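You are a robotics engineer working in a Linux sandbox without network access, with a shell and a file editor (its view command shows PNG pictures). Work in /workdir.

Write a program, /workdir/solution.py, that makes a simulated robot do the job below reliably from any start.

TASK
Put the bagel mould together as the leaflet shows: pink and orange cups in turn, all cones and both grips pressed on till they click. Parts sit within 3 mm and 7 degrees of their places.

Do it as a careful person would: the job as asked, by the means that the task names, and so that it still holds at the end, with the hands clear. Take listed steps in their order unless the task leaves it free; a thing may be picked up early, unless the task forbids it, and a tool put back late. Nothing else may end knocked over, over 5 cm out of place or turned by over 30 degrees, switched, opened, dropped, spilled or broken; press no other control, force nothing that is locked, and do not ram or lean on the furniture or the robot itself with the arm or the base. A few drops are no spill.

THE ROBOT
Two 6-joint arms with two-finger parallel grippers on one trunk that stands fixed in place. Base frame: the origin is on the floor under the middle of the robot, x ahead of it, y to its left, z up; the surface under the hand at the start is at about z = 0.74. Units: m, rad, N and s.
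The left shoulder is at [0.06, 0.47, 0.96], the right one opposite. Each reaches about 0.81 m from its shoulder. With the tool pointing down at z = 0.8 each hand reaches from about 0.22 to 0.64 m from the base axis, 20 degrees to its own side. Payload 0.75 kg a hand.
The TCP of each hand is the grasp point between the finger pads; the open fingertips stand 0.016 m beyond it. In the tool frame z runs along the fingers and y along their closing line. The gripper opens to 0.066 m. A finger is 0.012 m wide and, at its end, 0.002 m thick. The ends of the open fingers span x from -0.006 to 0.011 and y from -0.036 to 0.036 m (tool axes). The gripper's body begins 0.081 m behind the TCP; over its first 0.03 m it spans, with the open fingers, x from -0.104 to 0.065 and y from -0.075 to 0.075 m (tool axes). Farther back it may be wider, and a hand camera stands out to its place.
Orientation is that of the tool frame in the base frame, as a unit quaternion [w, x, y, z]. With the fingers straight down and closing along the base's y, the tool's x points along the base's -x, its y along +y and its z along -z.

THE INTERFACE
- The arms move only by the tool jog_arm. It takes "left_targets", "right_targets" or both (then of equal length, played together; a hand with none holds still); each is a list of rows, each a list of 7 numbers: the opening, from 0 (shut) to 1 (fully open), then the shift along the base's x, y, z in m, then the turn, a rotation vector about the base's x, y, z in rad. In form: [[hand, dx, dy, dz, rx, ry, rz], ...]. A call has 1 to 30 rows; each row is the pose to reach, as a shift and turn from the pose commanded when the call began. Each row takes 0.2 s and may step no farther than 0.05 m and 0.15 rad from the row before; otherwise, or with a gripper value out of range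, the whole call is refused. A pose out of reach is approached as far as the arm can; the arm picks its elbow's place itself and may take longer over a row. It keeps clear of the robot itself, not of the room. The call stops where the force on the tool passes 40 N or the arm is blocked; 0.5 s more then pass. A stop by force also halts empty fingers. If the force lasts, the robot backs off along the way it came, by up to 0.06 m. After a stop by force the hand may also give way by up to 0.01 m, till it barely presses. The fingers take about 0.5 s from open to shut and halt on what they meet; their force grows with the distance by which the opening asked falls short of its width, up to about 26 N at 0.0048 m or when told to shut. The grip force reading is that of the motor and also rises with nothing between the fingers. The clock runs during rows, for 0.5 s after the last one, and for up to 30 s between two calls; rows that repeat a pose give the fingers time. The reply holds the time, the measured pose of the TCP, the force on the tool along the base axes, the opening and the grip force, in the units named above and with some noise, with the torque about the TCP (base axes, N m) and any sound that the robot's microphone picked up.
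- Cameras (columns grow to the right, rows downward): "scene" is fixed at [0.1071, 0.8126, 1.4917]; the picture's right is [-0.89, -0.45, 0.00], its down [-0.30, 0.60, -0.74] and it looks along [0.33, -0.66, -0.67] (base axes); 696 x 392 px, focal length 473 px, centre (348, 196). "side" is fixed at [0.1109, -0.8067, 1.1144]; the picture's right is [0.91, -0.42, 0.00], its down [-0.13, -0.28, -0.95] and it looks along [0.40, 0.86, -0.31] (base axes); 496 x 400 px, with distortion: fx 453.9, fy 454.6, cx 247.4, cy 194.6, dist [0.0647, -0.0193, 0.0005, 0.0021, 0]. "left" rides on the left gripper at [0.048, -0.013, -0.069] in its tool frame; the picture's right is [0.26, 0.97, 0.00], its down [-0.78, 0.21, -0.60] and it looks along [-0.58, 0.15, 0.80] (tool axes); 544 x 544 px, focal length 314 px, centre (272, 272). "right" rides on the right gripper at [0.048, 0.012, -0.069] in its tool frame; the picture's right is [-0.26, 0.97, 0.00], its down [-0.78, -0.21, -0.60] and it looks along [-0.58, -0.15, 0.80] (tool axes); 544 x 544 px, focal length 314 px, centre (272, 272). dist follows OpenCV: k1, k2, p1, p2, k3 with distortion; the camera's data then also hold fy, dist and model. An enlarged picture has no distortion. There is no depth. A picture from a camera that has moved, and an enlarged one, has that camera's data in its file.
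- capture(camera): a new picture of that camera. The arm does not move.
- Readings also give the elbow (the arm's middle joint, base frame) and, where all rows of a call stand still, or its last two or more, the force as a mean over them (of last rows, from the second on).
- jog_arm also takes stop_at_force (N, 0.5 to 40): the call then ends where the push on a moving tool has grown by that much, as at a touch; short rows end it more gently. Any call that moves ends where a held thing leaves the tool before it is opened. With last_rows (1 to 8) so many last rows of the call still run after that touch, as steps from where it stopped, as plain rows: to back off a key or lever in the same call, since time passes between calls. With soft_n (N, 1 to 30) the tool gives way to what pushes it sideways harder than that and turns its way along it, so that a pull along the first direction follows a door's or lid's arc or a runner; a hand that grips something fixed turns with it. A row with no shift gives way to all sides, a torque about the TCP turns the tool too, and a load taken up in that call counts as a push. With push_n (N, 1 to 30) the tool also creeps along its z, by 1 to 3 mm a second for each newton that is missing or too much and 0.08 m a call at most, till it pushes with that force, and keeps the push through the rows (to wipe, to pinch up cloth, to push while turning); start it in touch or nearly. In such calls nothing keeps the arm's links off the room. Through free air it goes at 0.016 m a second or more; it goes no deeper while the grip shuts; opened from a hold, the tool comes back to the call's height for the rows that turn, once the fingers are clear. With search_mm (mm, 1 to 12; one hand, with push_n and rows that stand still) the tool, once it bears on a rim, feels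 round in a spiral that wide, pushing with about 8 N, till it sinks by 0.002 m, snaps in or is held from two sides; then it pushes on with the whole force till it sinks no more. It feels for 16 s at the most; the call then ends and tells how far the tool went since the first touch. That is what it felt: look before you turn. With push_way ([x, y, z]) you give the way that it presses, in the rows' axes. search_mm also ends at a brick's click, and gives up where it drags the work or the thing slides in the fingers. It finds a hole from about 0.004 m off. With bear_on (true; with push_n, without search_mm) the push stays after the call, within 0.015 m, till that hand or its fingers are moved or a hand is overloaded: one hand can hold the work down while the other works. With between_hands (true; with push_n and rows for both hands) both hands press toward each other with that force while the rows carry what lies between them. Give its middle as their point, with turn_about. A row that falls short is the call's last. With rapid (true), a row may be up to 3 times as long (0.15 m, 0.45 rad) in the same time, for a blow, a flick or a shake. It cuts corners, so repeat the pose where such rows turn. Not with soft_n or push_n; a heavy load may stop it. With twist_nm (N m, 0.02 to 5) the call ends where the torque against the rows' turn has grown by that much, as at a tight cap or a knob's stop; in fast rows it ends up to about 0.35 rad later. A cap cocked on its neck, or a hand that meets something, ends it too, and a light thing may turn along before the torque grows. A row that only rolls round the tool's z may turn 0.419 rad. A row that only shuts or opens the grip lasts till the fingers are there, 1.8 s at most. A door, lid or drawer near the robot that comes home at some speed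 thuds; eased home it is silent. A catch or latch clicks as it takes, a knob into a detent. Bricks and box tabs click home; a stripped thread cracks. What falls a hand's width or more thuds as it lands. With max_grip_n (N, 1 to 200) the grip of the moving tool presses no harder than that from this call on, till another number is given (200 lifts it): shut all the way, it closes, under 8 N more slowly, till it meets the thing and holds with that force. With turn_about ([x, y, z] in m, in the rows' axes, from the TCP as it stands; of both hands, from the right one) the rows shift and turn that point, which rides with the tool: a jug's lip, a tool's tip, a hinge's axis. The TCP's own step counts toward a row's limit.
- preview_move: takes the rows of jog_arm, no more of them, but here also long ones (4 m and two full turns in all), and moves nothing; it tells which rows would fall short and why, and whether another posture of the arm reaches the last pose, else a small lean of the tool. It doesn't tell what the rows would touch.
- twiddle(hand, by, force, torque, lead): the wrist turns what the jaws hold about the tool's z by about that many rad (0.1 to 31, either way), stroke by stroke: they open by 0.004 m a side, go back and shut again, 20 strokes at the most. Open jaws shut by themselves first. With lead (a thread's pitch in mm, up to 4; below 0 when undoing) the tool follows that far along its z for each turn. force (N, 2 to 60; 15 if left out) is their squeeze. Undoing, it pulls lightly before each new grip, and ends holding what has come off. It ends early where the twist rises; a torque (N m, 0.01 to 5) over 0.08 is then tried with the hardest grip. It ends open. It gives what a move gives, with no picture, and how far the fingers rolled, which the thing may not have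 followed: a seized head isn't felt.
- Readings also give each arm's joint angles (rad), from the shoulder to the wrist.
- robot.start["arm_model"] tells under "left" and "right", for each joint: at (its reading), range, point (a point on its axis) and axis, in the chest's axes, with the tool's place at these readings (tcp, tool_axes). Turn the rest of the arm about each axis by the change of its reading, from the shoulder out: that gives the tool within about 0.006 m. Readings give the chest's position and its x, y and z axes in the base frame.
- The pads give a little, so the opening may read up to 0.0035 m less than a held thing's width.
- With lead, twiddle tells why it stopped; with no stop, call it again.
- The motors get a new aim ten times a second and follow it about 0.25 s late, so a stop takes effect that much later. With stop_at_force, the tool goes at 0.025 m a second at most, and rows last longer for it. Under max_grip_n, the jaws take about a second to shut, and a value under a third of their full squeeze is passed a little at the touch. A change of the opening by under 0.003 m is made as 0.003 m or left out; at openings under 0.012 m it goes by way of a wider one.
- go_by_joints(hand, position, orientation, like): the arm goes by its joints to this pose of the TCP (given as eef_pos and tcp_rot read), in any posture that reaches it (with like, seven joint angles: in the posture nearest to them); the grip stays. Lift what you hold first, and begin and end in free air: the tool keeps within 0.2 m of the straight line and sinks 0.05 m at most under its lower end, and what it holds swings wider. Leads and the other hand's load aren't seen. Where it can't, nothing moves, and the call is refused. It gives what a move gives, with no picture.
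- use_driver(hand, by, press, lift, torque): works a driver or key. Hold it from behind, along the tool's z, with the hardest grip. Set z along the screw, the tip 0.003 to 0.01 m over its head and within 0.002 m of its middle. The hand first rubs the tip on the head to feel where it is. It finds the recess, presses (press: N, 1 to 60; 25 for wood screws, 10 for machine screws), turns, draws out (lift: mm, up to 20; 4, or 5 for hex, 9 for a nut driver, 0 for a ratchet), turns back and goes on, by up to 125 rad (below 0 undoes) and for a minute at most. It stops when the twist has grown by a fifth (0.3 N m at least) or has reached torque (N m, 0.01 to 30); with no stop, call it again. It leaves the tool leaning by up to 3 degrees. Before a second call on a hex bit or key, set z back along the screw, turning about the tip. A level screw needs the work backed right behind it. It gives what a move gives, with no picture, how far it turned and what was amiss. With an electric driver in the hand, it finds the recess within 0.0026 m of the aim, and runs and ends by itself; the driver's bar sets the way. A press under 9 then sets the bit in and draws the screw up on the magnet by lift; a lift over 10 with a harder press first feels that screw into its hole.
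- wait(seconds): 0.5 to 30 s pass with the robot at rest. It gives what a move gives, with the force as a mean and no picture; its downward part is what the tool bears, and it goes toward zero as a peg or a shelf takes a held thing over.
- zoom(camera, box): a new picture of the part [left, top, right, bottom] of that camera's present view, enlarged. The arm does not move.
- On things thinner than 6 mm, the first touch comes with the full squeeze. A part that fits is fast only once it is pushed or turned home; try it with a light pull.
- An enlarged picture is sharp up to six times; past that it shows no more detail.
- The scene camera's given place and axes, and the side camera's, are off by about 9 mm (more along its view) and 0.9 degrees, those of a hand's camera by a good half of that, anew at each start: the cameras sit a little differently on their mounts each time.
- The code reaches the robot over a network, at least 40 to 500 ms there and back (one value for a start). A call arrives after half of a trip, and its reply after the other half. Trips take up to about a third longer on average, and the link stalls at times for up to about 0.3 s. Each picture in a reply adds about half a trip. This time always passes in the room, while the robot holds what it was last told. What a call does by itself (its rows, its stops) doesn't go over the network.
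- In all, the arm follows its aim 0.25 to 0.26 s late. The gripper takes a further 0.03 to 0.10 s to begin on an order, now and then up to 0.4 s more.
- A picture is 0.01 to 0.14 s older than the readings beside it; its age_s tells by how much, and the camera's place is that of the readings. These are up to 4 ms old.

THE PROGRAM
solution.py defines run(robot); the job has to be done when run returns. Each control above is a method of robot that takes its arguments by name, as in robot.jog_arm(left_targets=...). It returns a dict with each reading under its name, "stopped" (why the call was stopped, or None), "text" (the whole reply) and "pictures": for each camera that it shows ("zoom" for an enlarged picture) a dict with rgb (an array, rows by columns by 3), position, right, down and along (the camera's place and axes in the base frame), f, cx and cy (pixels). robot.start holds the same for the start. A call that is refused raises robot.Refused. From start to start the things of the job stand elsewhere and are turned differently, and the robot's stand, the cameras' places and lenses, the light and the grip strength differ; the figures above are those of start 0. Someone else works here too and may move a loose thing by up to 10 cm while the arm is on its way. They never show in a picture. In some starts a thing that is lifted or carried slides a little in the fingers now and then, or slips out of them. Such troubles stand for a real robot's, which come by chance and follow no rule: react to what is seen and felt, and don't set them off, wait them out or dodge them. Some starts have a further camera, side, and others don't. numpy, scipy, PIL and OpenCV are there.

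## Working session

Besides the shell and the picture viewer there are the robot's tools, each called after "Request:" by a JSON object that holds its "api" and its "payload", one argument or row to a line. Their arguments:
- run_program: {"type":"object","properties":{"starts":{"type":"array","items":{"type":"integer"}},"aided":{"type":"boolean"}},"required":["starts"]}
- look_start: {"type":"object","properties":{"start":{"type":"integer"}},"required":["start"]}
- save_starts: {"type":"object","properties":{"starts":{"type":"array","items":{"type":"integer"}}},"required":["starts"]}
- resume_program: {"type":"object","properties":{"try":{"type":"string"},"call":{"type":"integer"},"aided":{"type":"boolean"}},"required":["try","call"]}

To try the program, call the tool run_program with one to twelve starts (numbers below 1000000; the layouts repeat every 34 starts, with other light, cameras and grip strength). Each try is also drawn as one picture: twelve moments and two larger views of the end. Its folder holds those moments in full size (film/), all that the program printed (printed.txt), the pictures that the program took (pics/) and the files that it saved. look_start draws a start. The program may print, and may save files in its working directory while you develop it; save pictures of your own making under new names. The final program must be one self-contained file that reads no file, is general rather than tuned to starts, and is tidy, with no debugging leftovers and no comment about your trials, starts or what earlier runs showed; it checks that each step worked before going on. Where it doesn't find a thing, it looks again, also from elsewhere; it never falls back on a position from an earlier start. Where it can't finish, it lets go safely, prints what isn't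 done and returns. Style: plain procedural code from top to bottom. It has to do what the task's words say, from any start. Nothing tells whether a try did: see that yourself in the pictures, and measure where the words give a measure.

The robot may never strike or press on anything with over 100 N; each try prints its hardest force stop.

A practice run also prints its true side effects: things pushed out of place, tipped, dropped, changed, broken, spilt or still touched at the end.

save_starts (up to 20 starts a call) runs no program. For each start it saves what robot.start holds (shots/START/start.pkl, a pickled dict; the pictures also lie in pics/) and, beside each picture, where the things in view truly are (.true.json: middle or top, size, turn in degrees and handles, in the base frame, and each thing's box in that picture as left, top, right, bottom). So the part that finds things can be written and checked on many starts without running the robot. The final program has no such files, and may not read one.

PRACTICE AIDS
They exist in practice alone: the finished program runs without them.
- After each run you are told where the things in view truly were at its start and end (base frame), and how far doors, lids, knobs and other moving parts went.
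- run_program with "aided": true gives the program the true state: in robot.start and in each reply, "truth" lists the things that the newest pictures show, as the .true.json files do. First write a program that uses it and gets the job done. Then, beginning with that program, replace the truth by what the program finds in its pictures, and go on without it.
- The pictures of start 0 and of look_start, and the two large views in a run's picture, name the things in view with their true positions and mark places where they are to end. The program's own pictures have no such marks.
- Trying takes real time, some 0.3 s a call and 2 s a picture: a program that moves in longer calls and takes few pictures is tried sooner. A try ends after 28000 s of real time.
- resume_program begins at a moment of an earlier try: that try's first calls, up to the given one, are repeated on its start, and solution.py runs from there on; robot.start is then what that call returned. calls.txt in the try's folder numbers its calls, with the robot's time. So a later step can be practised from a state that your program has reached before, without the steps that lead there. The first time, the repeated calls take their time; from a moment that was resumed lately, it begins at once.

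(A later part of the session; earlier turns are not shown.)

```bash
cd /workdir/dev; cat p2_see.py
```

```text
# ---------------------------------------------------------------- shapes

def lathe(*rings):
    angles = np.linspace(0, 2 * np.pi, 40, endpoint=False)
    return np.vstack([np.c_[r * np.cos(angles), r * np.sin(angles), np.full(40, z)] for r, z in rings])


def slab(half_x, half_y, corner, *heights):
    """A rounded rectangle at these heights."""
    return np.vstack([ring + np.sign(ring) * [half_x - corner, half_y - corner, 0.0]
                      for ring in (lathe((corner, z))[1::2] for z in heights)])


# The frame's origin is the middle of the plate's top; a part's is the middle of its underside.
PLATE = 0.016
HOLES = [np.array([0.0836 * i, 0.0418 * j, 0.0]) for i in (-1, 0, 1) for j in (-1, 1)]
HOLE_RADIUS = 0.0295
RIBS = [np.array([0.1476 * i, 0.0, 0.0]) for i in (-1, 1)]
FLANGE, CUP_HEIGHT, CUP_FLOOR, CONE_HEIGHT, GRIP_HEIGHT = 0.0138, 0.0285, 0.003, 0.035, 0.0142
SOLIDS = {
    "cup": [lathe((0.0321, FLANGE), (0.0324, FLANGE + 0.0013), (0.0321, FLANGE + 0.0026)),
            lathe((0.029, FLANGE), (0.029, CUP_HEIGHT - 0.0008), (0.0284, CUP_HEIGHT)),
            lathe((0.02, 0.0), (0.026, 0.0034), (0.0288, 0.0084), (0.0288, FLANGE))],
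    "cone": [lathe((0.0102, 0.0), (0.0107, 0.0006), (0.0079, 0.007)), lathe((0.008, 0.007), (0.0069, 0.018)),
             lathe((0.0069, 0.018), (0.0067, 0.032), (0.0054, 0.034), (0.002, CONE_HEIGHT))],
    "grip": [np.vstack([slab(0.030, 0.010, 0.0028, 0.0, 0.012), slab(0.0274, 0.0074, 0.0028, GRIP_HEIGHT)])],
    "frame": [slab(0.1336, 0.0918, 0.004, 0.0, -PLATE), slab(0.1596, 0.038, 0.004, 0.0, -0.004)]
             + [slab(0.002, 0.022, 0.001, 0.0, 0.01) + rib for rib in RIBS],
}
CUP_TOP = SOLIDS["cup"][:2]
SHAPE = {"pink": "cup", "orange": "cup", "cone": "cone", "grip": "grip", "frame": "frame"}
COUNT = {"pink": 3, "orange": 3, "cone": 6, "grip": 2}
MIDDLE = {"cup": 0.016, "cone": 0.0155, "grip": 0.007}
LYING = about_y(np.radians(96.5))


def solids(thing):
    return SOLIDS[SHAPE[thing["kind"]]]


def middle(part):
    return part["pose"][0] + MIDDLE[SHAPE[part["kind"]]] * part["pose"][1][:, 2]


def resting(shape, spot, axes, level=TABLE):
    """The pose in which a part with these axes rests on a level, its middle over the spot."""
    lowest = min((piece @ axes[2]).min() for piece in SOLIDS[shape])
    return np.r_[spot[:2] - MIDDLE[shape] * axes[:2, 2], level - lowest], axes


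def frame_lines(pose):
    """The plate's edges as a camera sees them: short lines that have the plate on their left."""
    def facing(lines):
        sight, out = -pose[0] @ pose[1] - lines.mean(1), np.cross(lines[:, 1] - lines[:, 0], UP)
        return (sight * out).sum(1) / length(out) / length(sight)

    circle = lathe((HOLE_RADIUS, 0.0))[::-1]
    holes = np.vstack([np.stack([circle, np.roll(circle, -1, axis=0)], 1) + hole for hole in HOLES])
    holes[facing(holes) > 0, :, 2] = -0.003
    lines = [holes]
    for a, b, count, skirt in (((-0.125, -0.0918), (0.125, -0.0918), 50, True), ((0.1336, -0.085), (0.1336, -0.045), 12, True),
                               ((0.137, -0.0395), (0.154, -0.0354), 7, False), ((0.1597, -0.029), (0.1597, 0.029), 20, False),
                               ((0.154, 0.0354), (0.137, 0.0395), 7, False), ((0.1336, 0.045), (0.1336, 0.085), 12, True)):
        row = np.linspace((*a, 0.0), (*b, 0.0), count + 1)
        both = np.vstack([np.stack([row[:-1], row[1:]], 1) * sign for sign in (1, -1)])
        lines.append(both[facing(both) < 0.04] if skirt else both)
    return np.vstack(lines)


def finger_lines(gap):
    """The edges that outline both fingertips in the hand's camera."""
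    lines = []
    for a, b, count in (((0.0096, 0.0125, -0.024), (0.005, 0.001, 0.0), 12), ((0.005, 0.0, 0.0), (-0.005, 0.0, 0.0), 8),
                        ((-0.005, 0.0, 0.0), (-0.0172, 0.0033, -0.036), 12)):
        row = np.linspace(a, b, count + 3)[1:-1] + TIP + [0.0, gap / 2, 0.0]
        lines += [np.stack([row[:-1], row[1:]], 1), np.stack([row[1:], row[:-1]], 1) * [1, -1, 1]]
    return np.vstack(lines)


def finger_solids(gap):
    corners = np.array([(x, y, z) for z, xs, ys in ((0.0, (-0.005, 0.005), (0.0, 0.002)),
                                                    (-0.06, (-0.026, 0.017), (0.005, 0.031)),
                                                    (-0.085, (-0.034, 0.02), (0.007, 0.031))) for x in xs for y in ys])
    return [(corners + TIP + [0.0, gap / 2, 0.0]) * [1, s, 1] for s in (1, -1)]


# ---------------------------------------------------------------- pictures

def take_view(hand):
    return as_view(hand, link["robot"].capture(camera=hand)["pictures"][hand])


def as_view(hand, picture):
    """A picture with the joint readings at its moment, as the camera's given pose tells them."""
    arm = arms[hand]
    axes = Rotation.from_matrix(np.array([picture[k] for k in ("right", "down", "along")]).T).as_matrix() @ MOUNT_AXES[hand].T
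    weight = np.repeat([4.0, 1.0], 3)
    miss = pose_miss(forward(hand, arm["q"]), (np.array(picture["position"]) - axes @ MOUNT_PLACE[hand], axes)) * weight
    rows = jacobian(hand, arm["q"]) * weight[:, None]
    q = arm["q"] + np.linalg.solve(rows.T @ rows + 0.3 * np.eye(6), rows.T @ miss)
    link["views"] = link.get("views", 0) + 1
    return {"hand": hand, "q": q, "gap": arm["gap"], "rgb": np.array(picture["rgb"]), "f": picture["f"],
            "centre": np.array([picture["cx"], picture["cy"]]) - 0.5, "number": link["views"], "features": {}}


def camera_pose(view):
    arm = arms[view["hand"]]
    place, axes = tool_pose(view["hand"], view["q"])
    return place + axes @ arm["camera"][0], axes @ arm["camera"][1]


def seen_from(camera, pose):
    """A pose in the axes of another."""
    return (pose[0] - camera[0]) @ camera[1], camera[1].T @ pose[1]


def carried(carrier, pose):
    """The reverse of seen_from."""
    return carrier[0] + carrier[1] @ pose[0], carrier[1] @ pose[1]


def pixels(view, pose, points):
    """Where points of a thing show whose pose is given in the camera's axes."""
    local = points @ pose[1].T + pose[0]
    return view["centre"] + view["f"] * local[..., :2] / np.maximum(local[..., 2:], 0.004)


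def base_pixels(view, points):
    return pixels(view, seen_from(camera_pose(view), (np.zeros(3), np.eye(3))), points)


def on_level(view, spots, height):
    """The points at this height that show at these pixels."""
    place, axes = camera_pose(view)
    rays = np.c_[(np.reshape(spots, (-1, 2)) - view["centre"]) / view["f"], np.ones(np.size(spots) // 2)] @ axes.T
    return place + rays * (height - place[2]) / np.minimum(rays[:, 2:], -0.02)


def paint(mask, view, pose, pieces, margin):
    for piece in pieces:
        if (piece @ pose[1][2] + pose[0][2]).max() > 0.004:
            hull = cv2.convexHull(np.round(pixels(view, pose, piece)).astype(np.int32))
            cv2.fillConvexPoly(mask, hull, 1)
            cv2.polylines(mask, [hull], True, 1, 2 * margin)
    return mask


def finger_mask(view, margin=4):
    pose = seen_from(arms[view["hand"]]["camera"], (np.zeros(3), np.eye(3)))
    return paint(np.zeros(view["rgb"].shape[:2], np.uint8), view, pose, finger_solids(view["gap"]), margin)


def things_mask(view, things, margin=4):
    """The fingers and these things, as they should show."""
    mask, camera = finger_mask(view), camera_pose(view)
    for thing in things:
        paint(mask, view, seen_from(camera, thing["pose"]), solids(thing), margin)
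    return mask


def feature(view, name):
    if name not in view["features"]:
        view["features"][name] = highlight(view["rgb"], name)
    return view["features"][name]


def highlight(rgb, name):
    """A picture in which the named thing or tint is brighter than what lies around it."""
    rgb = cv2.GaussianBlur(rgb.astype(np.float32), (0, 0), 0.8)
    r, g, b = cv2.split(rgb)
    total = r + g + b + 30
    if name == "frame":
        return np.log(r + b + 20) * 1.5
    if name == "cone":
        return np.log(np.maximum(np.minimum(g, b) - 0.7 * abs(r - g), 0) + 40) * 2
    if name in ("cup", "grip"):
        return (r - g if name == "cup" else (g + b) / 2 - r) / 40
    if name in ("red", "teal"):
        return (r - g if name == "red" else (g + b) / 2 - r) / total
    dark = np.median(rgb[total < np.percentile(total, 8)], axis=0) + 0.1
    tint = length(rgb - (total[..., None] - 30) * dark / dark.sum()) / (total + 30)
    return -np.minimum(tint / 0.03 + np.maximum(total - 360, 0) / 150, 1.3)


def sample(image, spots, outside=0.0):
    flat = cv2.remap(image, spots.reshape(len(spots), -1, 2).astype(np.float32), None, cv2.INTER_LINEAR, borderValue=outside)
    return flat.reshape(spots.shape[:-1] + image.shape[2:])


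# ---------------------------------------------------------------- fitting outlines

def silhouette(view, pose, pieces, most=120):
    """The outline of a union of convex pieces, as short lines."""
    spots = [pixels(view, pose, piece).astype(np.float32) for piece in pieces]
    hulls = [cv2.convexHull(spot, clockwise=True, returnPoints=False).ravel() for spot in spots]
    lines = []
    for i, (piece, spot, hull) in enumerate(zip(pieces, spots, hulls)):
        loop = np.r_[hull, hull[0]]
        run = np.r_[0.0, np.cumsum(length(np.diff(spot[loop], axis=0)))]
        marks = np.linspace(0.0, run[-1], int(np.clip(run[-1] / 4, 24, most)))
        row = np.array([np.interp(marks, run, column) for column in piece[loop].T]).T
        outer = [all(cv2.pointPolygonTest(spots[j][hulls[j]], (float(u), float(v)), True) < 0.2 for j in range(len(pieces)) if j != i)
                 for u, v in pixels(view, pose, (row[1:] + row[:-1]) / 2)]
        lines.append(np.stack([row[:-1], row[1:]], 1)[outer])
    return np.vstack(lines)


def line_normals(view, pose, lines):
    ends = pixels(view, pose, lines)
    along = ends[:, 1] - ends[:, 0]
    return ends.mean(1), along[:, ::-1] * [-1, 1] / (length(along)[:, None] + 1e-9)


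def match_edges(view, image, hidden, pose, lines, span):
    """For each line in sight, the steepest fall of the image across it."""
    spots, normals = line_normals(view, pose, lines)
    sight = sample(hidden.astype(np.float32), spots, 1.0) == 0
    sight &= (spots > 3).all(1) & (spots < np.array(hidden.shape[::-1]) - 4).all(1)
    if not sight.any():
        return {"points": np.zeros((0, 3)), "edges": np.zeros((0, 2)), "normals": np.zeros((0, 2)), "sight": sight}
    spots, normals = spots[sight], normals[sight]
    offsets = np.arange(-span - 2, span + 2.1, 0.5)
    across = spots[:, None] + normals[:, None] * offsets[:, None]
    fall = -ndimage.gaussian_filter1d(sample(image, np.clip(across, 0, np.array(hidden.shape[::-1]) - 1)), 1.3, axis=1, order=1)
    best, each = fall[:, 4:-4].argmax(1) + 4, np.arange(len(spots))
    a, b, c = fall[each, best - 1], fall[each, best], fall[each, best + 1]
    shift = offsets[best] + 0.5 * np.clip((a - c) / np.minimum(2 * (a - 2 * b + c), -1e-9), -1, 1)
    edges = spots + normals * shift[:, None]
    clear = (b > 0.02) & (sample(hidden.astype(np.float32), edges, 1.0) == 0)
    return {"points": lines[sight].mean(1)[clear], "edges": edges[clear], "normals": normals[clear], "sight": sight}


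def edge_misses(view, pose, match):
    return ((pixels(view, pose, match["points"]) - match["edges"]) * match["normals"]).sum(1)


def fit_outline(view, layers, pose_of, spread, spans, start=None):
    """Fits a pose to edges. Each layer is an image, what is hidden in it, and the lines that should show at a pose."""
    guess = np.zeros(6)
    x = np.array(guess if start is None else start, float)
    for span in spans:
        matches = [match_edges(view, image, hidden, pose_of(x), lines_at(pose_of(x)), span) for image, hidden, lines_at in layers]
        match = {key: np.concatenate([each[key] for each in matches]) for key in matches[0]}
        if len(match["points"]) < 8:
            return {"x": x, "share": 0.0, "sight": 0.0, "count": 0}
        noise = max(1.5, span / 3)
        x = solve(lambda y: edge_misses(view, pose_of(y), match) / noise, x, guess, spread, max(0.5, span / 5) / noise)
    count = np.exp(-(edge_misses(view, pose_of(x), match) / 1.2) ** 2).sum()
    return {"x": x, "share": count / match["sight"].sum(), "sight": match["sight"].mean(), "count": count}


def nudged(pose, x):
    return pose[0] + x[:3], turn(x[3:]) @ pose[1]


# ---------------------------------------------------------------- the table from above

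CELL = 0.002
GRID = np.stack(np.meshgrid(np.arange(0.1, 1.1, CELL), np.arange(-0.9, 0.9, CELL), [0.0]), -1)[:, :, 0]
ROBOT_STAND = np.where(GRID[..., 0] < 0.215, 0.84, TABLE).astype(np.float32)


def cell_of(points):
    return (points[..., :2] - GRID[0, 0, :2]) / CELL


def from_above(view, image, height, margin=4):
    """The image on the level grid; zero where it shows nothing."""
    return sample(np.where(finger_mask(view, margin), 0, image).astype(np.float32), base_pixels(view, GRID + height * UP))


def table_colour(view):
    """The usual colour of the table in this picture."""
    spots = np.mgrid[4:view["rgb"].shape[0]:8, 4:view["rgb"].shape[1]:8].reshape(2, -1)
    places = on_level(view, spots[::-1].T, TABLE)
    colours = view["rgb"][tuple(spots)].astype(float)
    green = colours[:, 1] / (colours.sum(1) + 30)
    usable = (finger_mask(view, 20)[tuple(spots)] == 0) & (colours[:, 1] < 1.5 * colours[:, 0])
    weight = usable * (0.01 + (abs(places[:, 0] - 0.5) < 0.25) * (abs(places[:, 1]) < 0.65))
    order = np.argsort(green)
    rank = np.cumsum(weight[order]) / weight.sum()
    return np.median(colours[order][(rank > 0.6) & (rank < 0.95) & usable[order]], axis=0)


def over_table(view, name):
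    """By how much each pixel exceeds the table in a feature."""
    return feature(view, name) - highlight(table_colour(view)[None, None], name)[0, 0]


def coloured(view):
    """Where cups and grips show, with a margin."""
    return cv2.dilate(((feature(view, "red") > 0.067) | (feature(view, "teal") > 0.17)).astype(np.uint8), np.ones((7, 7)))


def frame_stencil(yaw):
    grid = np.stack(np.meshgrid(*[np.arange(-48, 49) * 2 * CELL] * 2, [0.0]), -1)[:, :, 0] @ about_z(yaw)
    x, y = abs(grid[..., 0]), abs(grid[..., 1])
    plate = ((x < 0.134) & (y < 0.092)) | ((x < 0.16) & (y < 0.036))
    holes = np.any([length(grid - hole) < HOLE_RADIUS for hole in HOLES], axis=0)
    return (np.where(plate & ~holes, 1.0, np.where(holes, -1.2, -0.6)) * ((x < 0.17) & (y < 0.115))).astype(np.float32)


def spot_frame(view, sight):
    """The frame's pose in the camera's axes, sought all over a picture; None if it does not show."""
    bright = np.where(feature(view, "red") > 0.055, -1.0, np.clip((over_table(view, "frame") - 0.4) * 5, -1, 1))
    plan = from_above(view, bright, TABLE + PLATE, 20)[::2, ::2].copy()
    finds = [(cv2.minMaxLoc(cv2.matchTemplate(plan, frame_stencil(yaw), cv2.TM_CCORR)), yaw) for yaw in np.radians(np.arange(0, 180, 4))]
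    for _ in range(2):
        (_, _, _, (column, row)), yaw = max(finds, key=lambda find: find[0][1])
        sighted = sight_frame(view, (GRID[2 * (row + 48), 2 * (column + 48)] + (TABLE + PLATE) * UP, about_z(yaw)), sight)
        if sighted is not None:
            return sighted
        finds = [find for find in finds if abs(np.sin(find[1] - yaw)) > 0.5]
    return None


def sight_frame(view, pose, sight):
    """The frame's pose in the camera's axes, by its outline alone; None if it does not fit."""
    rough = seen_from(camera_pose(view), pose)
    lines = frame_lines(rough)
    fit = fit_outline(view, [(feature(view, "frame"), finger_mask(view, 8) | coloured(view), lambda _: lines)], lambda x: nudged(rough, x),
                      [0.03, 0.03, 0.03, 0.1, 0.1, 0.1], (20, 14, 9, 6, 4, 3, 2))
    return nudged(rough, fit["x"]) if fit["share"] > 0.72 and fit["sight"] > sight else None


def level_pose(pose):
    """A frame pose laid flat on the table."""
    return np.r_[pose[0][:2], TABLE + PLATE], about_z(bearing(pose[1][:, 0]))


# ---------------------------------------------------------------- calibration

def calibrate_camera(views):
    """Finds how the camera sits on the hand from where the fingertips show."""
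    hand = views[0]["hand"]
    mount, tool = (MOUNT_PLACE[hand], MOUNT_AXES[hand]), (np.zeros(3), np.eye(3))
    images, lines = [feature(view, "fingers") for view in views], finger_lines(views[0]["gap"])
    normals = line_normals(views[0], seen_from(mount, tool), lines)[1]
    shifts = np.stack(np.meshgrid(*[np.arange(-0.015, 0.0151, 0.0015)] * 3), -1).reshape(-1, 3)
    spots = pixels(views[0], seen_from(mount, tool), lines.mean(1) - shifts[:, None])
    image = np.mean(images, axis=0)
    contrast = (sample(image, spots - 4 * normals) - sample(image, spots + 4 * normals)).mean(1)
    fit = fit_outline(views[0], [(image, np.zeros(image.shape), lambda _: lines)], lambda x: seen_from(nudged(mount, x), tool),
                      [0.01, 0.01, 0.01, 0.012, 0.012, 0.012], (8, 5, 3, 2), np.r_[shifts[contrast.argmax()], 0, 0, 0])
    arms[hand]["mount"], arms[hand]["camera"] = nudged(mount, fit["x"]), nudged(mount, fit["x"])
    return fit["share"]


def calibrate_arms(sightings):
    """Fits each arm's joint offsets, and the frame's pose, to (view, frame in camera) pairs. Returns the worst miss."""
    place, axes = world["frame"]["pose"]

    def misses(x):
        world["frame"]["pose"] = nudged((place, axes), np.r_[x[:2], 0, 0, 0, x[2]])
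        for arm, y in zip(arms.values(), x[3:].reshape(2, 15)):
            arm["offsets"], arm["base"], arm["camera"] = y[:6], y[6:9], nudged(arm["mount"], y[9:])
        rows = []
        for view, sighted in sightings:
            camera = camera_pose(view)
            expected = seen_from(camera, world["frame"]["pose"])
            if expected[1][:, 0] @ sighted[1][:, 0] < 0:
                expected = expected[0], expected[1] @ about_z(np.pi)
            rows.append(pose_miss(expected, sighted) / np.repeat([0.0004 + 0.001 * sighted[0][2], 0.005], 3))
        return np.concatenate(rows)

    spread = np.r_[0.1, 0.1, 0.3, np.tile([0.02, 0.012, 0.012, 0.06, 0.06, 0.06] + [0.003] * 3 + [0.0004] * 3 + [0.006] * 3, 2)]
    guess = np.r_[0, 0, 0, np.tile(np.r_[np.zeros(8), 0.003, np.zeros(6)], 2)]
    x = solve(misses, solve(misses, guess, guess, spread, 1000.0), guess, spread, 2.5)
    return abs(misses(x)).reshape(-1, 6).max(1)
```

```bash
cd /workdir/dev; cat p3_find.py
```

```text
# ---------------------------------------------------------------- finding things

def largest_patch(mask, radius):
    _, labels, stats, _ = cv2.connectedComponentsWithStats(cv2.morphologyEx(mask.astype(np.uint8), cv2.MORPH_OPEN, disc(radius)))
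    return (labels == 1 + stats[1:, cv2.CC_STAT_AREA].argmax()).astype(np.uint8) if len(stats) > 1 else labels.astype(np.uint8)


def map_room(views):
    """Maps the table's top, and the leaflet as a steep slope that begins at its foot."""
    bare, bright = np.zeros((2,) + GRID.shape[:2])
    for view in views:
        light, (r, g, b) = over_table(view, "frame"), table_colour(view)
        rgb = cv2.blur(view["rgb"].astype(np.float32), (5, 5))
        green = (2 * rgb[..., 1] - rgb[..., 0] - rgb[..., 2]) / (rgb.sum(2) + 30) > 0.5 * (2 * g - r - b) / (r + g + b + 30)
        bare += from_above(view, np.where(green & (abs(light) < 0.6), 1.0, -0.5), TABLE, 12)
        white = (light > 0.6) & (feature(view, "red") < 0.067) & (things_mask(view, [world["frame"]], 8) == 0)
        bright += from_above(view, np.where(white, 1.0, -0.5), TABLE, 12)
    top = largest_patch(bare > 0, 0.012)
    world["table"] = cv2.fillConvexPoly(top, cv2.convexHull(cv2.findNonZero(top)), 1)
    leaflet = largest_patch((bright > 0) & (GRID[..., 0] > 0.55) & (world["table"] > 0), 0.012)
    depth = np.cumsum(np.maximum.accumulate(leaflet, axis=1), axis=1) * CELL
    world["room"] = np.maximum(cv2.dilate((TABLE + np.minimum(3.0 * depth, 0.3)).astype(np.float32), disc(0.012)), ROBOT_STAND)


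def placed_parts():
    return [seat["part"] for seat in world["seats"] if seat["part"] is not None]


def part_mask(view, shape):
    red = feature(view, "red") > 0.067
    if shape == "cone":
        others = things_mask(view, [world["frame"]] + placed_parts(), 5) | cv2.dilate(red.astype(np.uint8), np.ones((5, 5)))
        return (over_table(view, shape) > 0.6) & (others == 0)
    return red if shape == "cup" else feature(view, "teal") > 0.17


def blobs(view, mask, shape):
    """The middle and the bearing of each patch on the table that is about as large as such a part."""
    shrink, least, most = {"cup": (0.014, 4e-4, 4e-3), "cone": (0.002, 1e-4, 1.2e-3), "grip": (0.004, 3e-4, 2.5e-3)}[shape]
    plan = (from_above(view, mask, TABLE + 0.012, 2) > 0.5).astype(np.uint8)
    plan = cv2.erode(cv2.morphologyEx(plan, cv2.MORPH_CLOSE, disc(shrink / 3)), disc(shrink))
    _, labels, stats, _ = cv2.connectedComponentsWithStats(plan)
    for label in np.flatnonzero((stats[:, cv2.CC_STAT_AREA] * CELL ** 2 > least) & (stats[:, cv2.CC_STAT_AREA] * CELL ** 2 < most)):
        points = GRID[labels == label]
        spot = points.mean(0)
        if height_under(world["table"], spot) and height_under(world["room"], spot) < TABLE + 0.05:
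            yield spot, bearing(np.linalg.eigh(np.cov(points[:, :2].T))[1][:, 1])


def spans_for(view, pose, slack):
    """Search widths in pixels, from this many metres down to the finest."""
    return np.round(np.geomspace(np.clip(slack * view["f"] / pose[0][2], 3, 30), 2, 5))


def fit_part(view, shape, pose, spread, slack, hidden, axes=np.eye(3), pieces=None, start=None):
    """Fits a part's outline near a pose; spread tells how far it may be off, along and about the axes."""
    camera, pivot = camera_pose(view), MIDDLE[shape] * pose[1][:, 2]

    def moved(x):
        turned = turn(axes @ x[3:])
        return pose[0] + axes @ x[:3] + pivot - turned @ pivot, turned @ pose[1]

    layer = feature(view, shape), hidden, lambda seen: silhouette(view, seen, pieces or SOLIDS[shape])
    fit = fit_outline(view, [layer], lambda x: seen_from(camera, moved(x)), spread, spans_for(view, seen_from(camera, pose), slack), start)
    return dict(fit, pose=moved(fit["x"]))


def find_parts(view, shape, mask):
    """The parts of one shape that lie or stand on the table in this picture."""
    hidden, found = things_mask(view, in_hand(view)), []
    for spot, yaw in blobs(view, mask, shape):
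        if any(length(spot[:2] - middle(part)[:2]) < 0.025 for part in placed_parts()):
            continue
        attitudes = [about_z(yaw)] + ([about_z(yaw) @ LYING, about_z(yaw + np.pi) @ LYING] if shape == "cone" else [])
        fit = max((fit_part(view, shape, resting(shape, spot, axes), [0.006, 0.006, 0.002, 1e-4, 1e-4, 0.3], 0.005, hidden)
                   for axes in attitudes), key=lambda fit: fit["share"])
        if fit["share"] > 0.5 and fit["sight"] > 0.55:
            part = {"kind": shape, "pose": fit["pose"], "view": view["number"],
                    "merit": fit["share"] * fit["sight"] - 0.6 * length(spot + TABLE * UP - camera_pose(view)[0])}
            if shape == "cup":
                _, g, b = np.median(sample(view["rgb"], base_pixels(view, lathe((0.02, 0.02)) + fit["pose"][0])[None])[0], axis=0)
                part["kind"] = "pink" if b > 0.85 * g else "orange"
            found.append(part)
    return found


def forget(part):
    world["parts"] = [other for other in world["parts"] if other is not part]


def note_parts(view, wanted=None):
    """Brings the list of loose parts up to date with a picture; the wanted one always takes the new pose."""
    hidden = things_mask(view, [world["frame"]] + placed_parts() + in_hand(view), 10).astype(np.float32)
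    for shape in MIDDLE:
        mask = part_mask(view, shape) & (things_mask(view, in_hand(view), 8) == 0)
        for part in [part for part in world["parts"] if SHAPE[part["kind"]] == shape]:
            spots = base_pixels(view, middle(part) + lathe((0.003, 0.0), (0.008, 0.0)))
            if not sample(hidden, spots, 1.0).any() and not sample(mask.astype(np.float32), spots).any():
                forget(part)
        for new in find_parts(view, shape, mask):
            old = next((part for part in world["parts"] if SHAPE[part["kind"]] == shape
                        and length(middle(part)[:2] - middle(new)[:2]) < (0.02 if shape == "cone" else 0.03)), None)
            if old is None:
                world["parts"].append(dict(new, failures=[]))
            elif old is wanted or new["merit"] > old["merit"]:
                old.update(new)


def seat_pose(seat):
    return carried(world["frame"]["pose"], (seat["place"], seat["axes"]))


def shift_frame(pose):
    """Notes a new pose of the frame; what sits in it goes along."""
    for part in placed_parts():
        part["pose"] = carried(pose, seen_from(world["frame"]["pose"], part["pose"]))
    world["frame"]["pose"] = pose


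def note_frame(view):
    """Finds the frame anew in a picture from above. False if it does not show."""
    old = world["frame"]["pose"]
    sighted = sight_frame(view, old, 0.25) or spot_frame(view, 0.25)
    if sighted is None:
        return False
    place, axes = level_pose(carried(camera_pose(view), sighted))
    shift_frame((place, axes if axes[:, 0] @ old[1][:, 0] > 0 else axes @ about_z(np.pi)))
    return True


def in_hand(view):
    """The held part, as a list of none or one."""
    arm = arms[view["hand"]]
    return [] if arm["held"] is None else [dict(arm["held"], pose=carried(tool_pose(view["hand"], view["q"]), arm["hold"]))]


def track_frame(view, pivot):
    """Refits the frame's pose close up, as it shows around the pivot. False if it is not there."""
    camera, (place, axes) = camera_pose(view), level_pose(world["frame"]["pose"])

    def moved(x):
        return pivot + x[:3] + turn(x[3:]) @ (place - pivot), turn(x[3:]) @ axes

    lines = frame_lines(seen_from(camera, (place, axes)))
    lines = lines[length(lines[:, 0] @ axes.T + place - pivot) < 0.16]
    layers = [(feature(view, "frame"), things_mask(view, world["parts"] + placed_parts() + in_hand(view), 6), lambda _: lines)]
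    cups = [seat["part"] for seat in world["seats"] if seat["part"] is not None and SHAPE[seat["kind"]] == "cup"]
    near = [piece + seat["place"] for seat in world["seats"] for piece in CUP_TOP
            if any(seat["part"] is cup for cup in cups) and length(seat_pose(seat)[0] - pivot) < 0.14]
    if near:
        others = [part for part in world["parts"] + placed_parts() + in_hand(view) if not any(part is cup for cup in cups)]
        rims = silhouette(view, seen_from(camera, (place, axes)), near, 36)
        layers.append((feature(view, "cup"), things_mask(view, others, 6), lambda _: rims))
    fit = fit_outline(view, layers, lambda x: seen_from(camera, moved(x)), [0.005, 0.005, 0.002, 0.005, 0.005, 0.03], (18, 11, 6, 4, 3, 2))
    note("frame", fit["x"] * 1000, fit["share"], fit["count"])
    if fit["share"] < 0.45 or fit["count"] < 20:
        return False
    shift_frame(moved(fit["x"]))
    return True


def track_hold(view):
    """Refits how the held part sits in the fingers. False if it does not show there."""
    arm, tool, part = arms[view["hand"]], tool_pose(view["hand"], view["q"]), in_hand(view)[0]
    squash = max(0.0, 1 - (view["gap"] + 0.0007) / arm["grasp"]["style"]["width"]) * (part["kind"] != "cone")
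    shape, hidden, across = SHAPE[part["kind"]], finger_mask(view, 3), arm["hold"][1][1]
    pieces = [piece - squash * np.outer(piece @ across, across) for piece in SOLIDS[shape]]
    fit = fit_part(view, shape, part["pose"], [0.003, 0.0005, 0.002, 0.01, 0.02, 0.01], 0.005, hidden, tool[1], pieces)
    if fit["share"] < 0.8:
        slides = [(x, 0, z, 0, tilt, 0) for x in (0, -0.005, 0.005) for z in (0, 0.006) for tilt in (0, -0.3, 0.3)]
        slid = max((fit_part(view, shape, part["pose"], [0.005, 0.001, 0.005, 0.04, 0.2, 0.08], 0.004, hidden, tool[1], pieces, slide)
                    for slide in slides), key=lambda fit: fit["count"])
        note("slid?", slid["x"] * 1000, slid["share"], slid["count"] / (fit["count"] + 0.1))
        fit = slid if slid["share"] > fit["share"] + 0.1 and slid["count"] > fit["count"] else fit
    note("hold", fit["x"] * 1000, fit["share"], fit["sight"])
    if fit["share"] < 0.4:
        return False
    arm["hold"] = seen_from(tool, fit["pose"])
    return True


def track_cup(view, seat):
    """Refits the cup that a cone's seat lies in. False if it is not there."""
    cup = seat["cup"]["part"]
    hidden = things_mask(view, [part for part in placed_parts() if part is not cup] + in_hand(view), 3)
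    fit = fit_part(view, "cup", seat_pose(seat["cup"]), [0.003, 0.003, 0.0015, 0.005, 0.005, 1e-4], 0.005, hidden, pieces=CUP_TOP)
    note("cup", fit["x"] * 1000, fit["share"], fit["sight"])
    if fit["share"] < 0.45:
        return False
    cup["pose"] = fit["pose"]
    seat["place"] = seen_from(world["frame"]["pose"], carried(fit["pose"], (CUP_FLOOR * UP, np.eye(3))))[0]
    return True


def sits_well(view, seat):
    """Whether the picture shows the seat's part in its place; None if the seat is hidden."""
    shape, pose = SHAPE[seat["kind"]], seat_pose(seat)
    if shape == "cone":
        spots = base_pixels(view, lathe((0.003, CONE_HEIGHT - 0.004)) + pose[0])
        if sample(things_mask(view, in_hand(view)).astype(np.float32), spots, 1.0).any():
            return None
        note("sits cone", np.median(sample(feature(view, "red"), spots)) * 100, np.median(sample(over_table(view, "cone"), spots)))
        return bool(np.median(sample(feature(view, "red"), spots)) < 0.055 and np.median(sample(over_table(view, "cone"), spots)) > 0.4)
    others = [part for part in placed_parts() if part is not seat["part"] and (shape == "cup" or part["kind"] != "cone")]
    hidden = things_mask(view, others + in_hand(view), 3)
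    if (sample(hidden.astype(np.float32), base_pixels(view, solids(seat)[0] @ pose[1].T + pose[0]), 1.0) > 0).mean() > 0.5:
        return None
    fit = fit_part(view, shape, pose, [0.003, 0.003, 0.002, 0.06, 0.06, 0.06], 0.004, hidden, pieces=CUP_TOP if shape == "cup" else None)
    note("sits", shape, fit["x"] * 1000, fit["share"], fit["sight"])
    return bool(fit["share"] > 0.55 and length(fit["x"][:3]) < 0.005 and length(fit["x"][3:]) < 0.13)
```

```bash
cd /workdir/dev; cat p4_plan.py
```

```text
# ---------------------------------------------------------------- keeping clear

BODY = np.array([(x, y, -0.075) for x in (-0.022, 0.022) for y in np.linspace(-0.075, 0.075, 11)]
                + [(x, y, z) for y in (-0.026, -0.009, 0.009, 0.026)
                   for x, z in ((0.038, -0.07), (0.055, -0.071), (0.066, -0.083), (0.066, -0.11), (-0.04, -0.08), (-0.06, -0.082),
                                (-0.08, -0.086), (-0.107, -0.096), (-0.107, -0.135))]
                + list(lathe((0.05, -0.15), (0.05, -0.22))[::5]))
FINGER = np.vstack([np.linspace(tip, root, 8) for tip, root in (
    ((0.005, 0, 0), (0.02, 0.005, -0.065)), ((0.005, 0.002, 0), (0.02, 0.028, -0.065)),
    ((-0.005, 0, 0), (-0.032, 0.005, -0.065)), ((-0.005, 0.002, 0), (-0.032, 0.028, -0.065)))]) + TIP
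TRAVEL_HEIGHT = TABLE + 0.052
PARKED = np.array([0.0, -0.2, 1.95, 0.0, 1.35, 0.0])


def finger_points(gap):
    finger = FINGER + [0.0, gap / 2, 0.0]
    return np.vstack([finger, finger * [1, -1, 1]])


def disc(radius):
    return cv2.getStructuringElement(cv2.MORPH_ELLIPSE, (2 * int(round(radius / CELL)) + 1,) * 2)


def all_but(*skip):
    return [thing for thing in [world["frame"]] + world["parts"] + placed_parts() if not any(thing is other for other in skip)]


def tops_of(things, margin):
    """The height of these things on the level grid, each wider by the margin."""
    tops = np.full(GRID.shape[:2], TABLE, np.float32)
    pieces = [piece @ thing["pose"][1].T + thing["pose"][0] for thing in things for piece in solids(thing)]
    for piece in sorted(pieces, key=lambda piece: piece[:, 2].max()):
        cv2.fillConvexPoly(tops, cv2.convexHull(np.round(cell_of(piece)).astype(np.int32)), float(piece[:, 2].max()))
    return cv2.dilate(tops, disc(margin))


def heights(things, margin):
    return np.maximum(tops_of(things, margin), world["room"])


def height_maps(things):
    """The heights with the margin that must be kept, and with the one that is better kept."""
    return heights(things, 0.004), heights(things, 0.014)


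def height_under(tops, points):
    cells = np.clip(np.round(cell_of(points)).astype(int), 0, [tops.shape[1] - 1, tops.shape[0] - 1])
    return tops[cells[..., 1], cells[..., 0]]


def clearance(tops, pose, points):
    placed = points @ pose[1].T + pose[0]
    return (placed[:, 2] - height_under(tops, placed)).min()


def folds_in(q):
    """Whether the bracket on the hand would come near the forearm."""
    bracket = about_y(q[4]) @ about_z(q[5]) @ np.array([[-0.107, -0.107], [-0.024, 0.024], [0.062, 0.062]])
    return bool(((bracket[2] < 0.03) & (length(bracket[:2].T) < 0.05)).any())


def strain(q):
    """How near a posture is to the ends of the joints' ranges."""
    ease = np.minimum(q - JOINT_LOW, JOINT_HIGH - q) / [0.1, 0.25, 0.35, 1.2, 0.4, 0.3]
    return (np.maximum(1 - ease, 0) ** 2).sum()


def posture(hand, pose, gap, tops, room=-0.002, slack=0.0):
    """The readings for a tool pose, or None if it is out of reach or touches something."""
    q = joints_for(hand, *pose, slack)
    if q is None or folds_in(q + arms[hand]["offsets"]):
        return None
    return q if min(clearance(tops, pose, finger_points(gap)), clearance(tops, pose, BODY) - 0.008) > room else None


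def moving_points(hand):
    arm = arms[hand]
    points = [finger_points(max(arm["gap"], arm["opening"])), BODY]
    if arm["held"] is not None:
        points += [piece[::4] @ arm["hold"][1].T + arm["hold"][0] for piece in solids(arm["held"])]
    return np.vstack(points)


def raised(hand, q, points):
    """The posture straight above this one in which the hand and its load clear all parts."""
    place, axes = tool_pose(hand, q)
    lift = TRAVEL_HEIGHT - (points @ axes[2] + place[2]).min()
    above = joints_for(hand, place + lift * UP, axes, slack=0.2) if lift > 0.002 else q
    return q - [0, lift / 0.5, 0, 0, 0, 0] if above is None else above


def cross(hand, goal):
    """Up, across and down to a posture."""
    points, tops = moving_points(hand), np.maximum(heights(all_but(), 0.01), TRAVEL_HEIGHT - 0.018)
    start, end = raised(hand, arms[hand]["q"], points), raised(hand, goal, points)

    def headroom(path):
        return min(-1.0 if folds_in(q) else clearance(tops, tool_pose(hand, q), points)
                   for a, b in zip(path, path[1:]) for q in np.linspace(a, b, int(abs(b - a).max() / 0.05) + 3)[1:-1])

    paths = [[start, end]]
    for lift in (0.05, 0.12, 0.25, 0.45):
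        over, tucked = lift * np.array([0, -1, 0, 0, 0, 0]), lift * np.array([0, -2, 1, 0, -0.3, 0])
        paths += [[start, (start + end) / 2 + over, end], [start, 0.85 * start + 0.15 * end + over, 0.15 * start + 0.85 * end + over, end],
                  [start, start + tucked, end + tucked, end]]
    path = next((path for path in paths if headroom(path) > 0.008), None) or max(paths, key=headroom)
    path = [arms[hand]["q"]] + path + [goal]
    return drive(hand, [b for a, b in zip(path, path[1:]) if abs(b - a).max() > 1e-6] or [goal])


def park(hand):
    return abs(arms[hand]["q"] - PARKED).max() < 0.1 or cross(hand, PARKED)


def travel(hand, goal):
    """Goes to a posture, with the other arm out of the way."""
    return park(OTHER[hand]) and cross(hand, goal)


# ---------------------------------------------------------------- looking

ROUND = np.radians(np.arange(0, 360, 15))


def viewing_postures(hand, point, distances, backs=(0.0,)):
    """Postures whose camera has the point just beyond the fingertips, at one of these distances."""
    tops, postures = np.maximum(heights(all_but(), 0.02), TABLE + 0.05), []
    toward, ray = about_z(bearing(point - shoulder(hand)))[:, 0], np.array([-np.sin(0.28), -0.1 * SIDE[hand], np.cos(0.28)])
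    for axes in (tool_axes(heading, lean) for heading in ROUND[::2] for lean in (-0.3, -0.05, 0.2, 0.45, 0.7)):
        places = [point - back * toward - axes @ (MOUNT_PLACE[hand] + distance * ray) for back in backs for distance in distances]
        postures += [q for q in (posture(hand, (place, axes), FULL_GAP, tops, 0.015) for place in places) if q is not None][:1]
    return postures


def overviews(hand):
    """Pictures down on this arm's half of the table, from the outside in."""
    s = SIDE[hand]
    arms[hand]["opening"] = FULL_GAP
    for x, y, heading, lean in ((0.46, 0.40, -1.57, 0.6), (0.46, 0.47, 1.57, 0.6), (0.47, 0.15, 1.57, 0.6), (0.42, 0.12, -0.1, 0.8)):
        axes = tool_axes(s * heading, lean)
        q = joints_for(hand, np.array([x, -s * y, 1.15]) - axes @ MOUNT_PLACE[hand], axes, slack=0.1)
        if q is not None and travel(hand, q):
            yield take_view(hand)


def frame_views(hand, count):
    """Pictures of the frame with the wrist turned in ways that differ as much as can be."""
    postures, chosen = viewing_postures(hand, world["frame"]["pose"][0], (0.22, 0.27), (0.0, 0.05)), []
    for _ in range(min(count, len(postures))):
        chosen.append(max(postures, key=lambda q: min([length((q - other) * [1, 1, 1, 1, 1.5, 0.4]) for other in chosen] + [9.0]) - 0.3 * strain(q)))
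    chosen.sort(key=lambda q: -(q[3] + q[5]) * np.sign(arms[hand]["q"][5]))
    return [take_view(hand) for q in chosen if travel(hand, q)]


def looks_at(point):
    """Pictures of a place from above with each free hand, and then of the whole table."""
    hands = sorted((hand for hand in SIDE if arms[hand]["held"] is None), key=lambda hand: length(point - shoulder(hand)))
    for hand in hands:
        postures = viewing_postures(hand, point, (0.27, 0.22), (0.0, 0.05, 0.1))
        q = min(postures, key=lambda q: strain(q) + 0.1 * abs(q[5]) + 5 * length((tool_pose(hand, q)[0] - point)[:2]), default=None)
        arms[hand]["opening"] = FULL_GAP
        if q is not None and travel(hand, q):
            yield take_view(hand)
    for hand in hands:
        yield from overviews(hand)


# ---------------------------------------------------------------- planning grasps

LEANS = (0.25, 0.0, 0.45, 0.62, -0.3, -0.55)
SKEWS = (0.0, 0.22, -0.22, 0.44, -0.44)
HOVER = 0.045
NO_WAY = {"cost": np.inf}


def cheapest(ways):
    return min(ways, key=lambda way: way["cost"], default=NO_WAY)


def possible(way):
    return way["cost"] < np.inf


def upright(part):
    return part["pose"][1][2, 2] > 0.9


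def styles(part):
    """The ways to hold a part: where along its axis, across what width, with which headings, lean and skew.

    With a skew the fingers come down at an angle to the part and swing it round as they shut.
    """
    shape, axes = SHAPE[part["kind"]], part["pose"][1]
    if shape == "grip":
        yaw = bearing(axes[:, 0]) + np.array([0.0, np.pi])
        kinds = [(0.009, 0.02, yaw, LEANS, SKEWS, 0.0), (0.009, 0.02, yaw, (0.72, -0.8), SKEWS, 1.0),
                 (0.009, 0.06, yaw + np.pi / 2, LEANS + (0.72, -0.8), (0.0,), 6.0)]
    elif upright(part):
        kinds = [(0.0238, 0.058, ROUND, LEANS + (0.72,), (0.0,), 0.0) if shape == "cup" else (0.027, 0.0135, ROUND, LEANS, (0.0,), 0.0)]
    else:
        yaw = bearing(axes[:, 2])
        kinds = [(0.025, 0.0135, [yaw + np.pi], (0.5, 0.6, 0.7, 0.25, -0.3, -0.6, -0.72, -0.78, -0.85), SKEWS, 0.0),
                 (0.025, 0.0135, [yaw], (-0.7, -0.78, -0.85, -0.3, 0.25, 0.5, 0.72), SKEWS, 0.0),
                 (0.0175, 0.035, [yaw + np.pi / 2, yaw - np.pi / 2], (0.25, 0.55, 0.73, -0.5, -0.68, -0.78, -0.85), SKEWS[:3], 2.0)]
    return [{"along": along, "width": width, "gap": min(width + 0.022 + 0.025 * abs(skew), FULL_GAP), "headings": headings,
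             "lean": lean, "skew": skew, "cost": cost + (lean - 0.2) ** 2 + 8 * abs(skew), "name": (width, lean, skew)}
            for along, width, headings, leans, skews, cost in kinds for lean in leans for skew in skews]


def grasp_pose(part, style, heading):
    """The tool pose whose fingertips reach a little below the point that they pinch."""
    lean, axes = style["lean"], tool_axes(heading, style["lean"])
    beyond = (0.006 - 0.005 * abs(np.sin(lean))) / np.cos(lean)
    return part["pose"][0] + style["along"] * part["pose"][1][:, 2] + beyond * axes[:, 2] - axes @ TIP, axes


def ease(hand, pose, gap, maps, slack=0.0):
    """What it costs to come down to a tool pose."""
    q = posture(hand, pose, gap, maps[0], -0.002 - slack / 25, slack)
    above = None if q is None else joints_for(hand, pose[0] + HOVER * UP, pose[1], slack=0.1 + slack)
    if above is None or abs(above - q).max() > 0.5:
        return np.inf
    return strain(q) + 0.04 * abs(q - arms[hand]["q"]).max() + (posture(hand, pose, gap, maps[1]) is None)


def best_grasp(hand, part, style, maps, slack=0.0):
    """The easiest heading for a style; what has failed on this part before costs more."""
    poses = [grasp_pose(part, style, heading + style["skew"]) for heading in style["headings"]]
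    costs = [ease(hand, pose, style["gap"], maps, slack) for pose in poses]
    best = int(np.argmin(costs))
    heading = style["headings"][best]
    return {"cost": costs[best] + style["cost"] + 0.7 * part.get("failures", []).count((hand, style["name"])), "hand": hand, "part": part,
            "style": style, "heading": heading, "pose": poses[best], "hold": seen_from(grasp_pose(part, style, heading), part["pose"])}


def grasps(part, maps):
    hands = [hand for hand in SIDE if length(middle(part)[:2] - shoulder(hand)[:2]) < 0.78]
    ways = [best_grasp(hand, part, style, maps) for hand in hands for style in styles(part)]
    return sorted(filter(possible, ways), key=lambda way: way["cost"])


def holding(hold, pose):
    """The tool pose that gives the held thing this pose."""
    axes = pose[1] @ hold[1].T
    return pose[0] - axes @ hold[0], axes


def release_gap(grasp):
    return min(grasp["style"]["width"] + 0.012, FULL_GAP)


def best_setting(grasp, poses, maps, slack=0.0):
    return cheapest({"cost": ease(grasp["hand"], holding(grasp["hold"], pose), release_gap(grasp), maps, slack), "pose": pose} for pose in poses)


def seat_poses(seat):
    place, axes = seat_pose(seat)
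    return [(place, axes @ about_z(spin)) for spin in ((0.0, np.pi) if seat["kind"] == "grip" else ROUND)]


def seat_maps(seat, *skip):
    return height_maps(all_but(*skip, seat["cup"]["part"] if seat["kind"] == "cone" else None))


def standing_axes(hold):
    """How a part held like this is best stood on the table; None if it would fall over."""
    fingers = hold[1][2]
    lean = np.arccos(np.clip(-fingers[2], -1, 1))
    tilt = max(lean - (0.68 if hold[1][0, 2] > 0 else 0.82), 0.0)
    axis = np.cross(UP, fingers)
    return turn(tilt * axis / (length(axis) + 1e-9)) if tilt < 0.36 else None


def table_poses(grasp, spot, stand):
    shape = SHAPE[grasp["part"]["kind"]]
    axes = standing_axes(grasp["hold"]) if stand else grasp["part"]["pose"][1]
    return [] if axes is None else [resting(shape, spot, about_z(spin) @ axes) for spin in ROUND]


def elbow_room(part):
    """For each place on the table, the gap that would be left around the part there."""
    bare = (cv2.erode(world["table"], disc(0.02)) > 0) & (heights(all_but(part), 0.002) < TABLE + 0.001) & (world["reserved"] == 0)
    return cv2.distanceTransform(bare.astype(np.uint8), cv2.DIST_L2, 5) * CELL - (0.016 if part["kind"] == "cone" else 0.033)


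def free_spots(part, hands, toward):
    """Bare places on the table, the handiest for these arms first."""
    spots, room, chosen = GRID[::10, ::10], elbow_room(part)[::10, ::10], []
    cost = sum(((length(spots[..., :2] - shoulder(hand)[:2]) - 0.5) / 0.12) ** 2 for hand in hands)
    cost = cost + 25 * np.maximum(0.045 - room, 0) + 2 * length(spots[..., :2] - toward[:2])
    for spot in spots[room > 0.013][np.argsort(cost[room > 0.013])]:
        if len(chosen) < 12 and all(length(spot - other) > 0.035 for other in chosen):
            chosen.append(spot)
    return chosen


# ---------------------------------------------------------------- planning the next step

def plan_mount(part, seat, maps, known):
    """The best way to take a part straight to its seat; known keeps the seat's maps and the costs found there."""
    ways = []
    for grasp in grasps(part, maps) if upright(part) else []:
        key = grasp["hand"], grasp["style"]["name"]
        if key not in known:
            known[key] = best_setting(grasp, seat_poses(seat), known["maps"])["cost"]
        ways += [] if grasp["style"]["skew"] else [dict(grasp, cost=grasp["cost"] + known[key], spot=None)]
    return cheapest(ways)


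def plan_move(part, stand, takers, toward, worth):
    """The best way to move a part on the table; worth(part, maps) is what remains to do from there."""
    maps, ways, round_base = height_maps(all_but(part)), [], stand and part["kind"] != "grip"
    options = [grasp for grasp in grasps(part, maps) if not stand or standing_axes(grasp["hold"]) is not None]
    for hand in {grasp["hand"]: None for grasp in options}:
        for spot in free_spots(part, [hand] + takers, toward):
            for grasp in [grasp for grasp in options if grasp["hand"] == hand][:3]:
                poses = table_poses(grasp, spot, stand)
                tilt = np.arccos(min(poses[0][1][2, 2], 1.0)) if stand else 0.0
                for choice in [poses] if round_base else [[pose] for pose in poses[::2]]:
                    setting = best_setting(grasp, choice, maps)
                    ways.append(dict(grasp, cost=grasp["cost"] + setting["cost"] + 4 * tilt, spot=spot, stand=stand, goal=setting["pose"]))
    best, known = NO_WAY, {}
    for way in sorted(filter(possible, ways), key=lambda way: way["cost"])[:60]:
        if way["cost"] >= best["cost"]:
            break
        axes = np.eye(3) if round_base else way["goal"][1]
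        key = tuple(np.round(np.r_[way["spot"], axes.ravel()], 2))
        if key not in known:
            known[key] = worth(dict(part, pose=resting(SHAPE[part["kind"]], way["spot"], axes)), maps)
        best = cheapest([best, dict(way, cost=way["cost"] + known[key])])
    return best


def cost_to_stand(part, maps):
    return cheapest(grasp for grasp in grasps(part, maps) if standing_axes(grasp["hold"]) is not None)["cost"]


def plan_aside(part):
    """The best way to bring a part to a free and handy place, upright if that can be done at once."""
    way = plan_move(part, True, [], middle(part), cost_to_stand)
    return way if possible(way) or upright(part) else plan_move(part, False, [], middle(part), cost_to_stand)


def plan_step(seat, parts):
    """The next thing to do toward filling a seat: mount a part, stand it where it can be mounted, or turn it first."""
    known, place = {"maps": seat_maps(seat)}, seat_pose(seat)[0]
    parts = sorted(parts, key=lambda part: length(middle(part) - place) - upright(part) + 0.1 * len(part["failures"]))
    direct = cheapest(plan_mount(part, seat, height_maps(all_but(part)), known) for part in parts)
    if direct["cost"] < 2.5:
        return direct
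    taker, ways = min(SIDE, key=lambda hand: length(place - shoulder(hand))), [dict(direct, cost=direct["cost"] - 1.5)]
    for part in parts:
        ways.append(plan_move(part, True, [taker], place, lambda moved, maps: plan_mount(moved, seat, maps, known)["cost"]))
        if cheapest(ways)["cost"] < 3.5:
            break
    if cheapest(ways)["cost"] > 4.5:
        turnings = [plan_move(part, False, [], place, cost_to_stand) for part in parts if not upright(part)]
        ways += [dict(way, cost=way["cost"] + 3.0) for way in turnings]
    return cheapest(ways)


def plan_unblocking(part):
    """The best way to move aside a loose part that keeps the hand from this one."""
    grasp = cheapest(grasps(part, height_maps(all_but(*world["parts"]))))
    if not possible(grasp):
        return NO_WAY
    blockers = [other for other in world["parts"] if other is not part
                and posture(grasp["hand"], grasp["pose"], grasp["style"]["gap"], tops_of([other], 0.008)) is None]
    points = np.vstack([BODY, finger_points(FULL_GAP)]) @ grasp["pose"][1].T + grasp["pose"][0]
    cv2.fillConvexPoly(world["reserved"], cv2.convexHull(np.round(cell_of(points[points[:, 2] < TRAVEL_HEIGHT])).astype(np.int32)), 1)
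    return cheapest(plan_aside(other) for other in blockers)


# ---------------------------------------------------------------- planning a place for the frame

def mould_at(pose):
    """The finished mould, were the frame to lie like this."""
    return [{"kind": "frame", "pose": pose}] + [{"kind": seat["kind"], "pose": carried(pose, (seat["place"], seat["axes"]))} for seat in world["seats"]]


def within_reach(pose, limit):
    """Whether every empty seat could be filled at no more than this cost with the frame in this pose."""
    parts = [part for part, seat in zip(mould_at(pose)[1:], world["seats"]) if seat["part"] is None and SHAPE[seat["kind"]] != "cup"]
    spans = [min(length((part["pose"][0] - shoulder(hand))[:2]) for hand in SIDE) for part in parts]
    return max(spans, default=0.0) < 0.71 and all(cheapest(grasps(parts[i], [world["room"]] * 2))["cost"] < limit for i in np.argsort(spans)[::-1])


def handles():
    """Where the frame can be pinched: on the web between two empty holes, or on a bare rib."""
    empty = [seat["place"] * [1, 1, 0] for seat in world["seats"] if seat["part"] is None and seat["kind"] != "cone"]
    holes = [place for place in empty if abs(place[1]) > 0.01]
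    webs = [((a + b) / 2 - 0.0015 * UP, bearing(b - a), 0.025, 0.0) for i, a in enumerate(holes) for b in holes[:i] if length(b - a) < 0.09]
    for place, across, width, cost in webs + [(rib + 0.008 * UP, 0.0, 0.004, 2.0) for rib in empty if abs(rib[1]) < 0.01]:
        pose = carried(world["frame"]["pose"], (place, about_z(across)))
        for lean in (0.25, 0.0, 0.45, -0.3, -0.55):
            yield {"kind": "frame", "pose": pose}, {"along": 0.0, "width": width, "gap": width + 0.022, "lean": lean, "skew": 0.0, "name": None,
                                                    "headings": bearing(pose[1][:, 1]) + np.array([0.0, np.pi]), "cost": cost + 5 * length(place)}


def frame_path(goal):
    start = world["frame"]["pose"]
    return [nudged(start, share * pose_miss(start, goal)) for share in np.linspace(0, 1, 6)]


def plan_drag():
    """The least shift of the frame that brings all seats well within reach, and where to take hold for it."""
    start, maps = world["frame"]["pose"], [world["room"]] * 2
    free = (cv2.erode(world["table"], disc(0.01)) > 0) & (world["room"] < TABLE + 0.02)
    rim = np.vstack(SOLIDS["frame"][:2])[::5]
    spots = np.array([middle(part) for part in world["parts"]] + [np.zeros(3)])

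    def cost(goal):
        local = abs((spots - goal[0]) @ goal[1])
        in_way = ((local[:, 0] < 0.18) & (local[:, 1] < 0.125)).sum()
        return length(pose_miss(start, goal) * [20, 20, 0, 0, 0, 3]) + 0.3 * in_way

    goals = [nudged(start, np.array([x, y, 0, 0, 0, yaw])) for x in np.arange(-0.12, 0.061, 0.015) for y in np.arange(-0.12, 0.121, 0.03)
             for yaw in np.radians([0, -13, 13, -26, 26, -45, 45])]
    holds = [best_grasp(hand, handle, style, maps) for handle, style in handles() for hand in SIDE]
    holds = [dict(grasp, hold=seen_from(grasp["pose"], start)) for grasp in holds if possible(grasp)]
    for goal in sorted(goals, key=cost):
        if height_under(free, rim @ goal[1].T + goal[0]).all() and within_reach(goal, 0.6):
            way = cheapest(dict(grasp, cost=grasp["cost"] + best_setting(grasp, [goal], maps)["cost"], goal=goal) for grasp in holds)
            if possible(way):
                return way
    return NO_WAY
```

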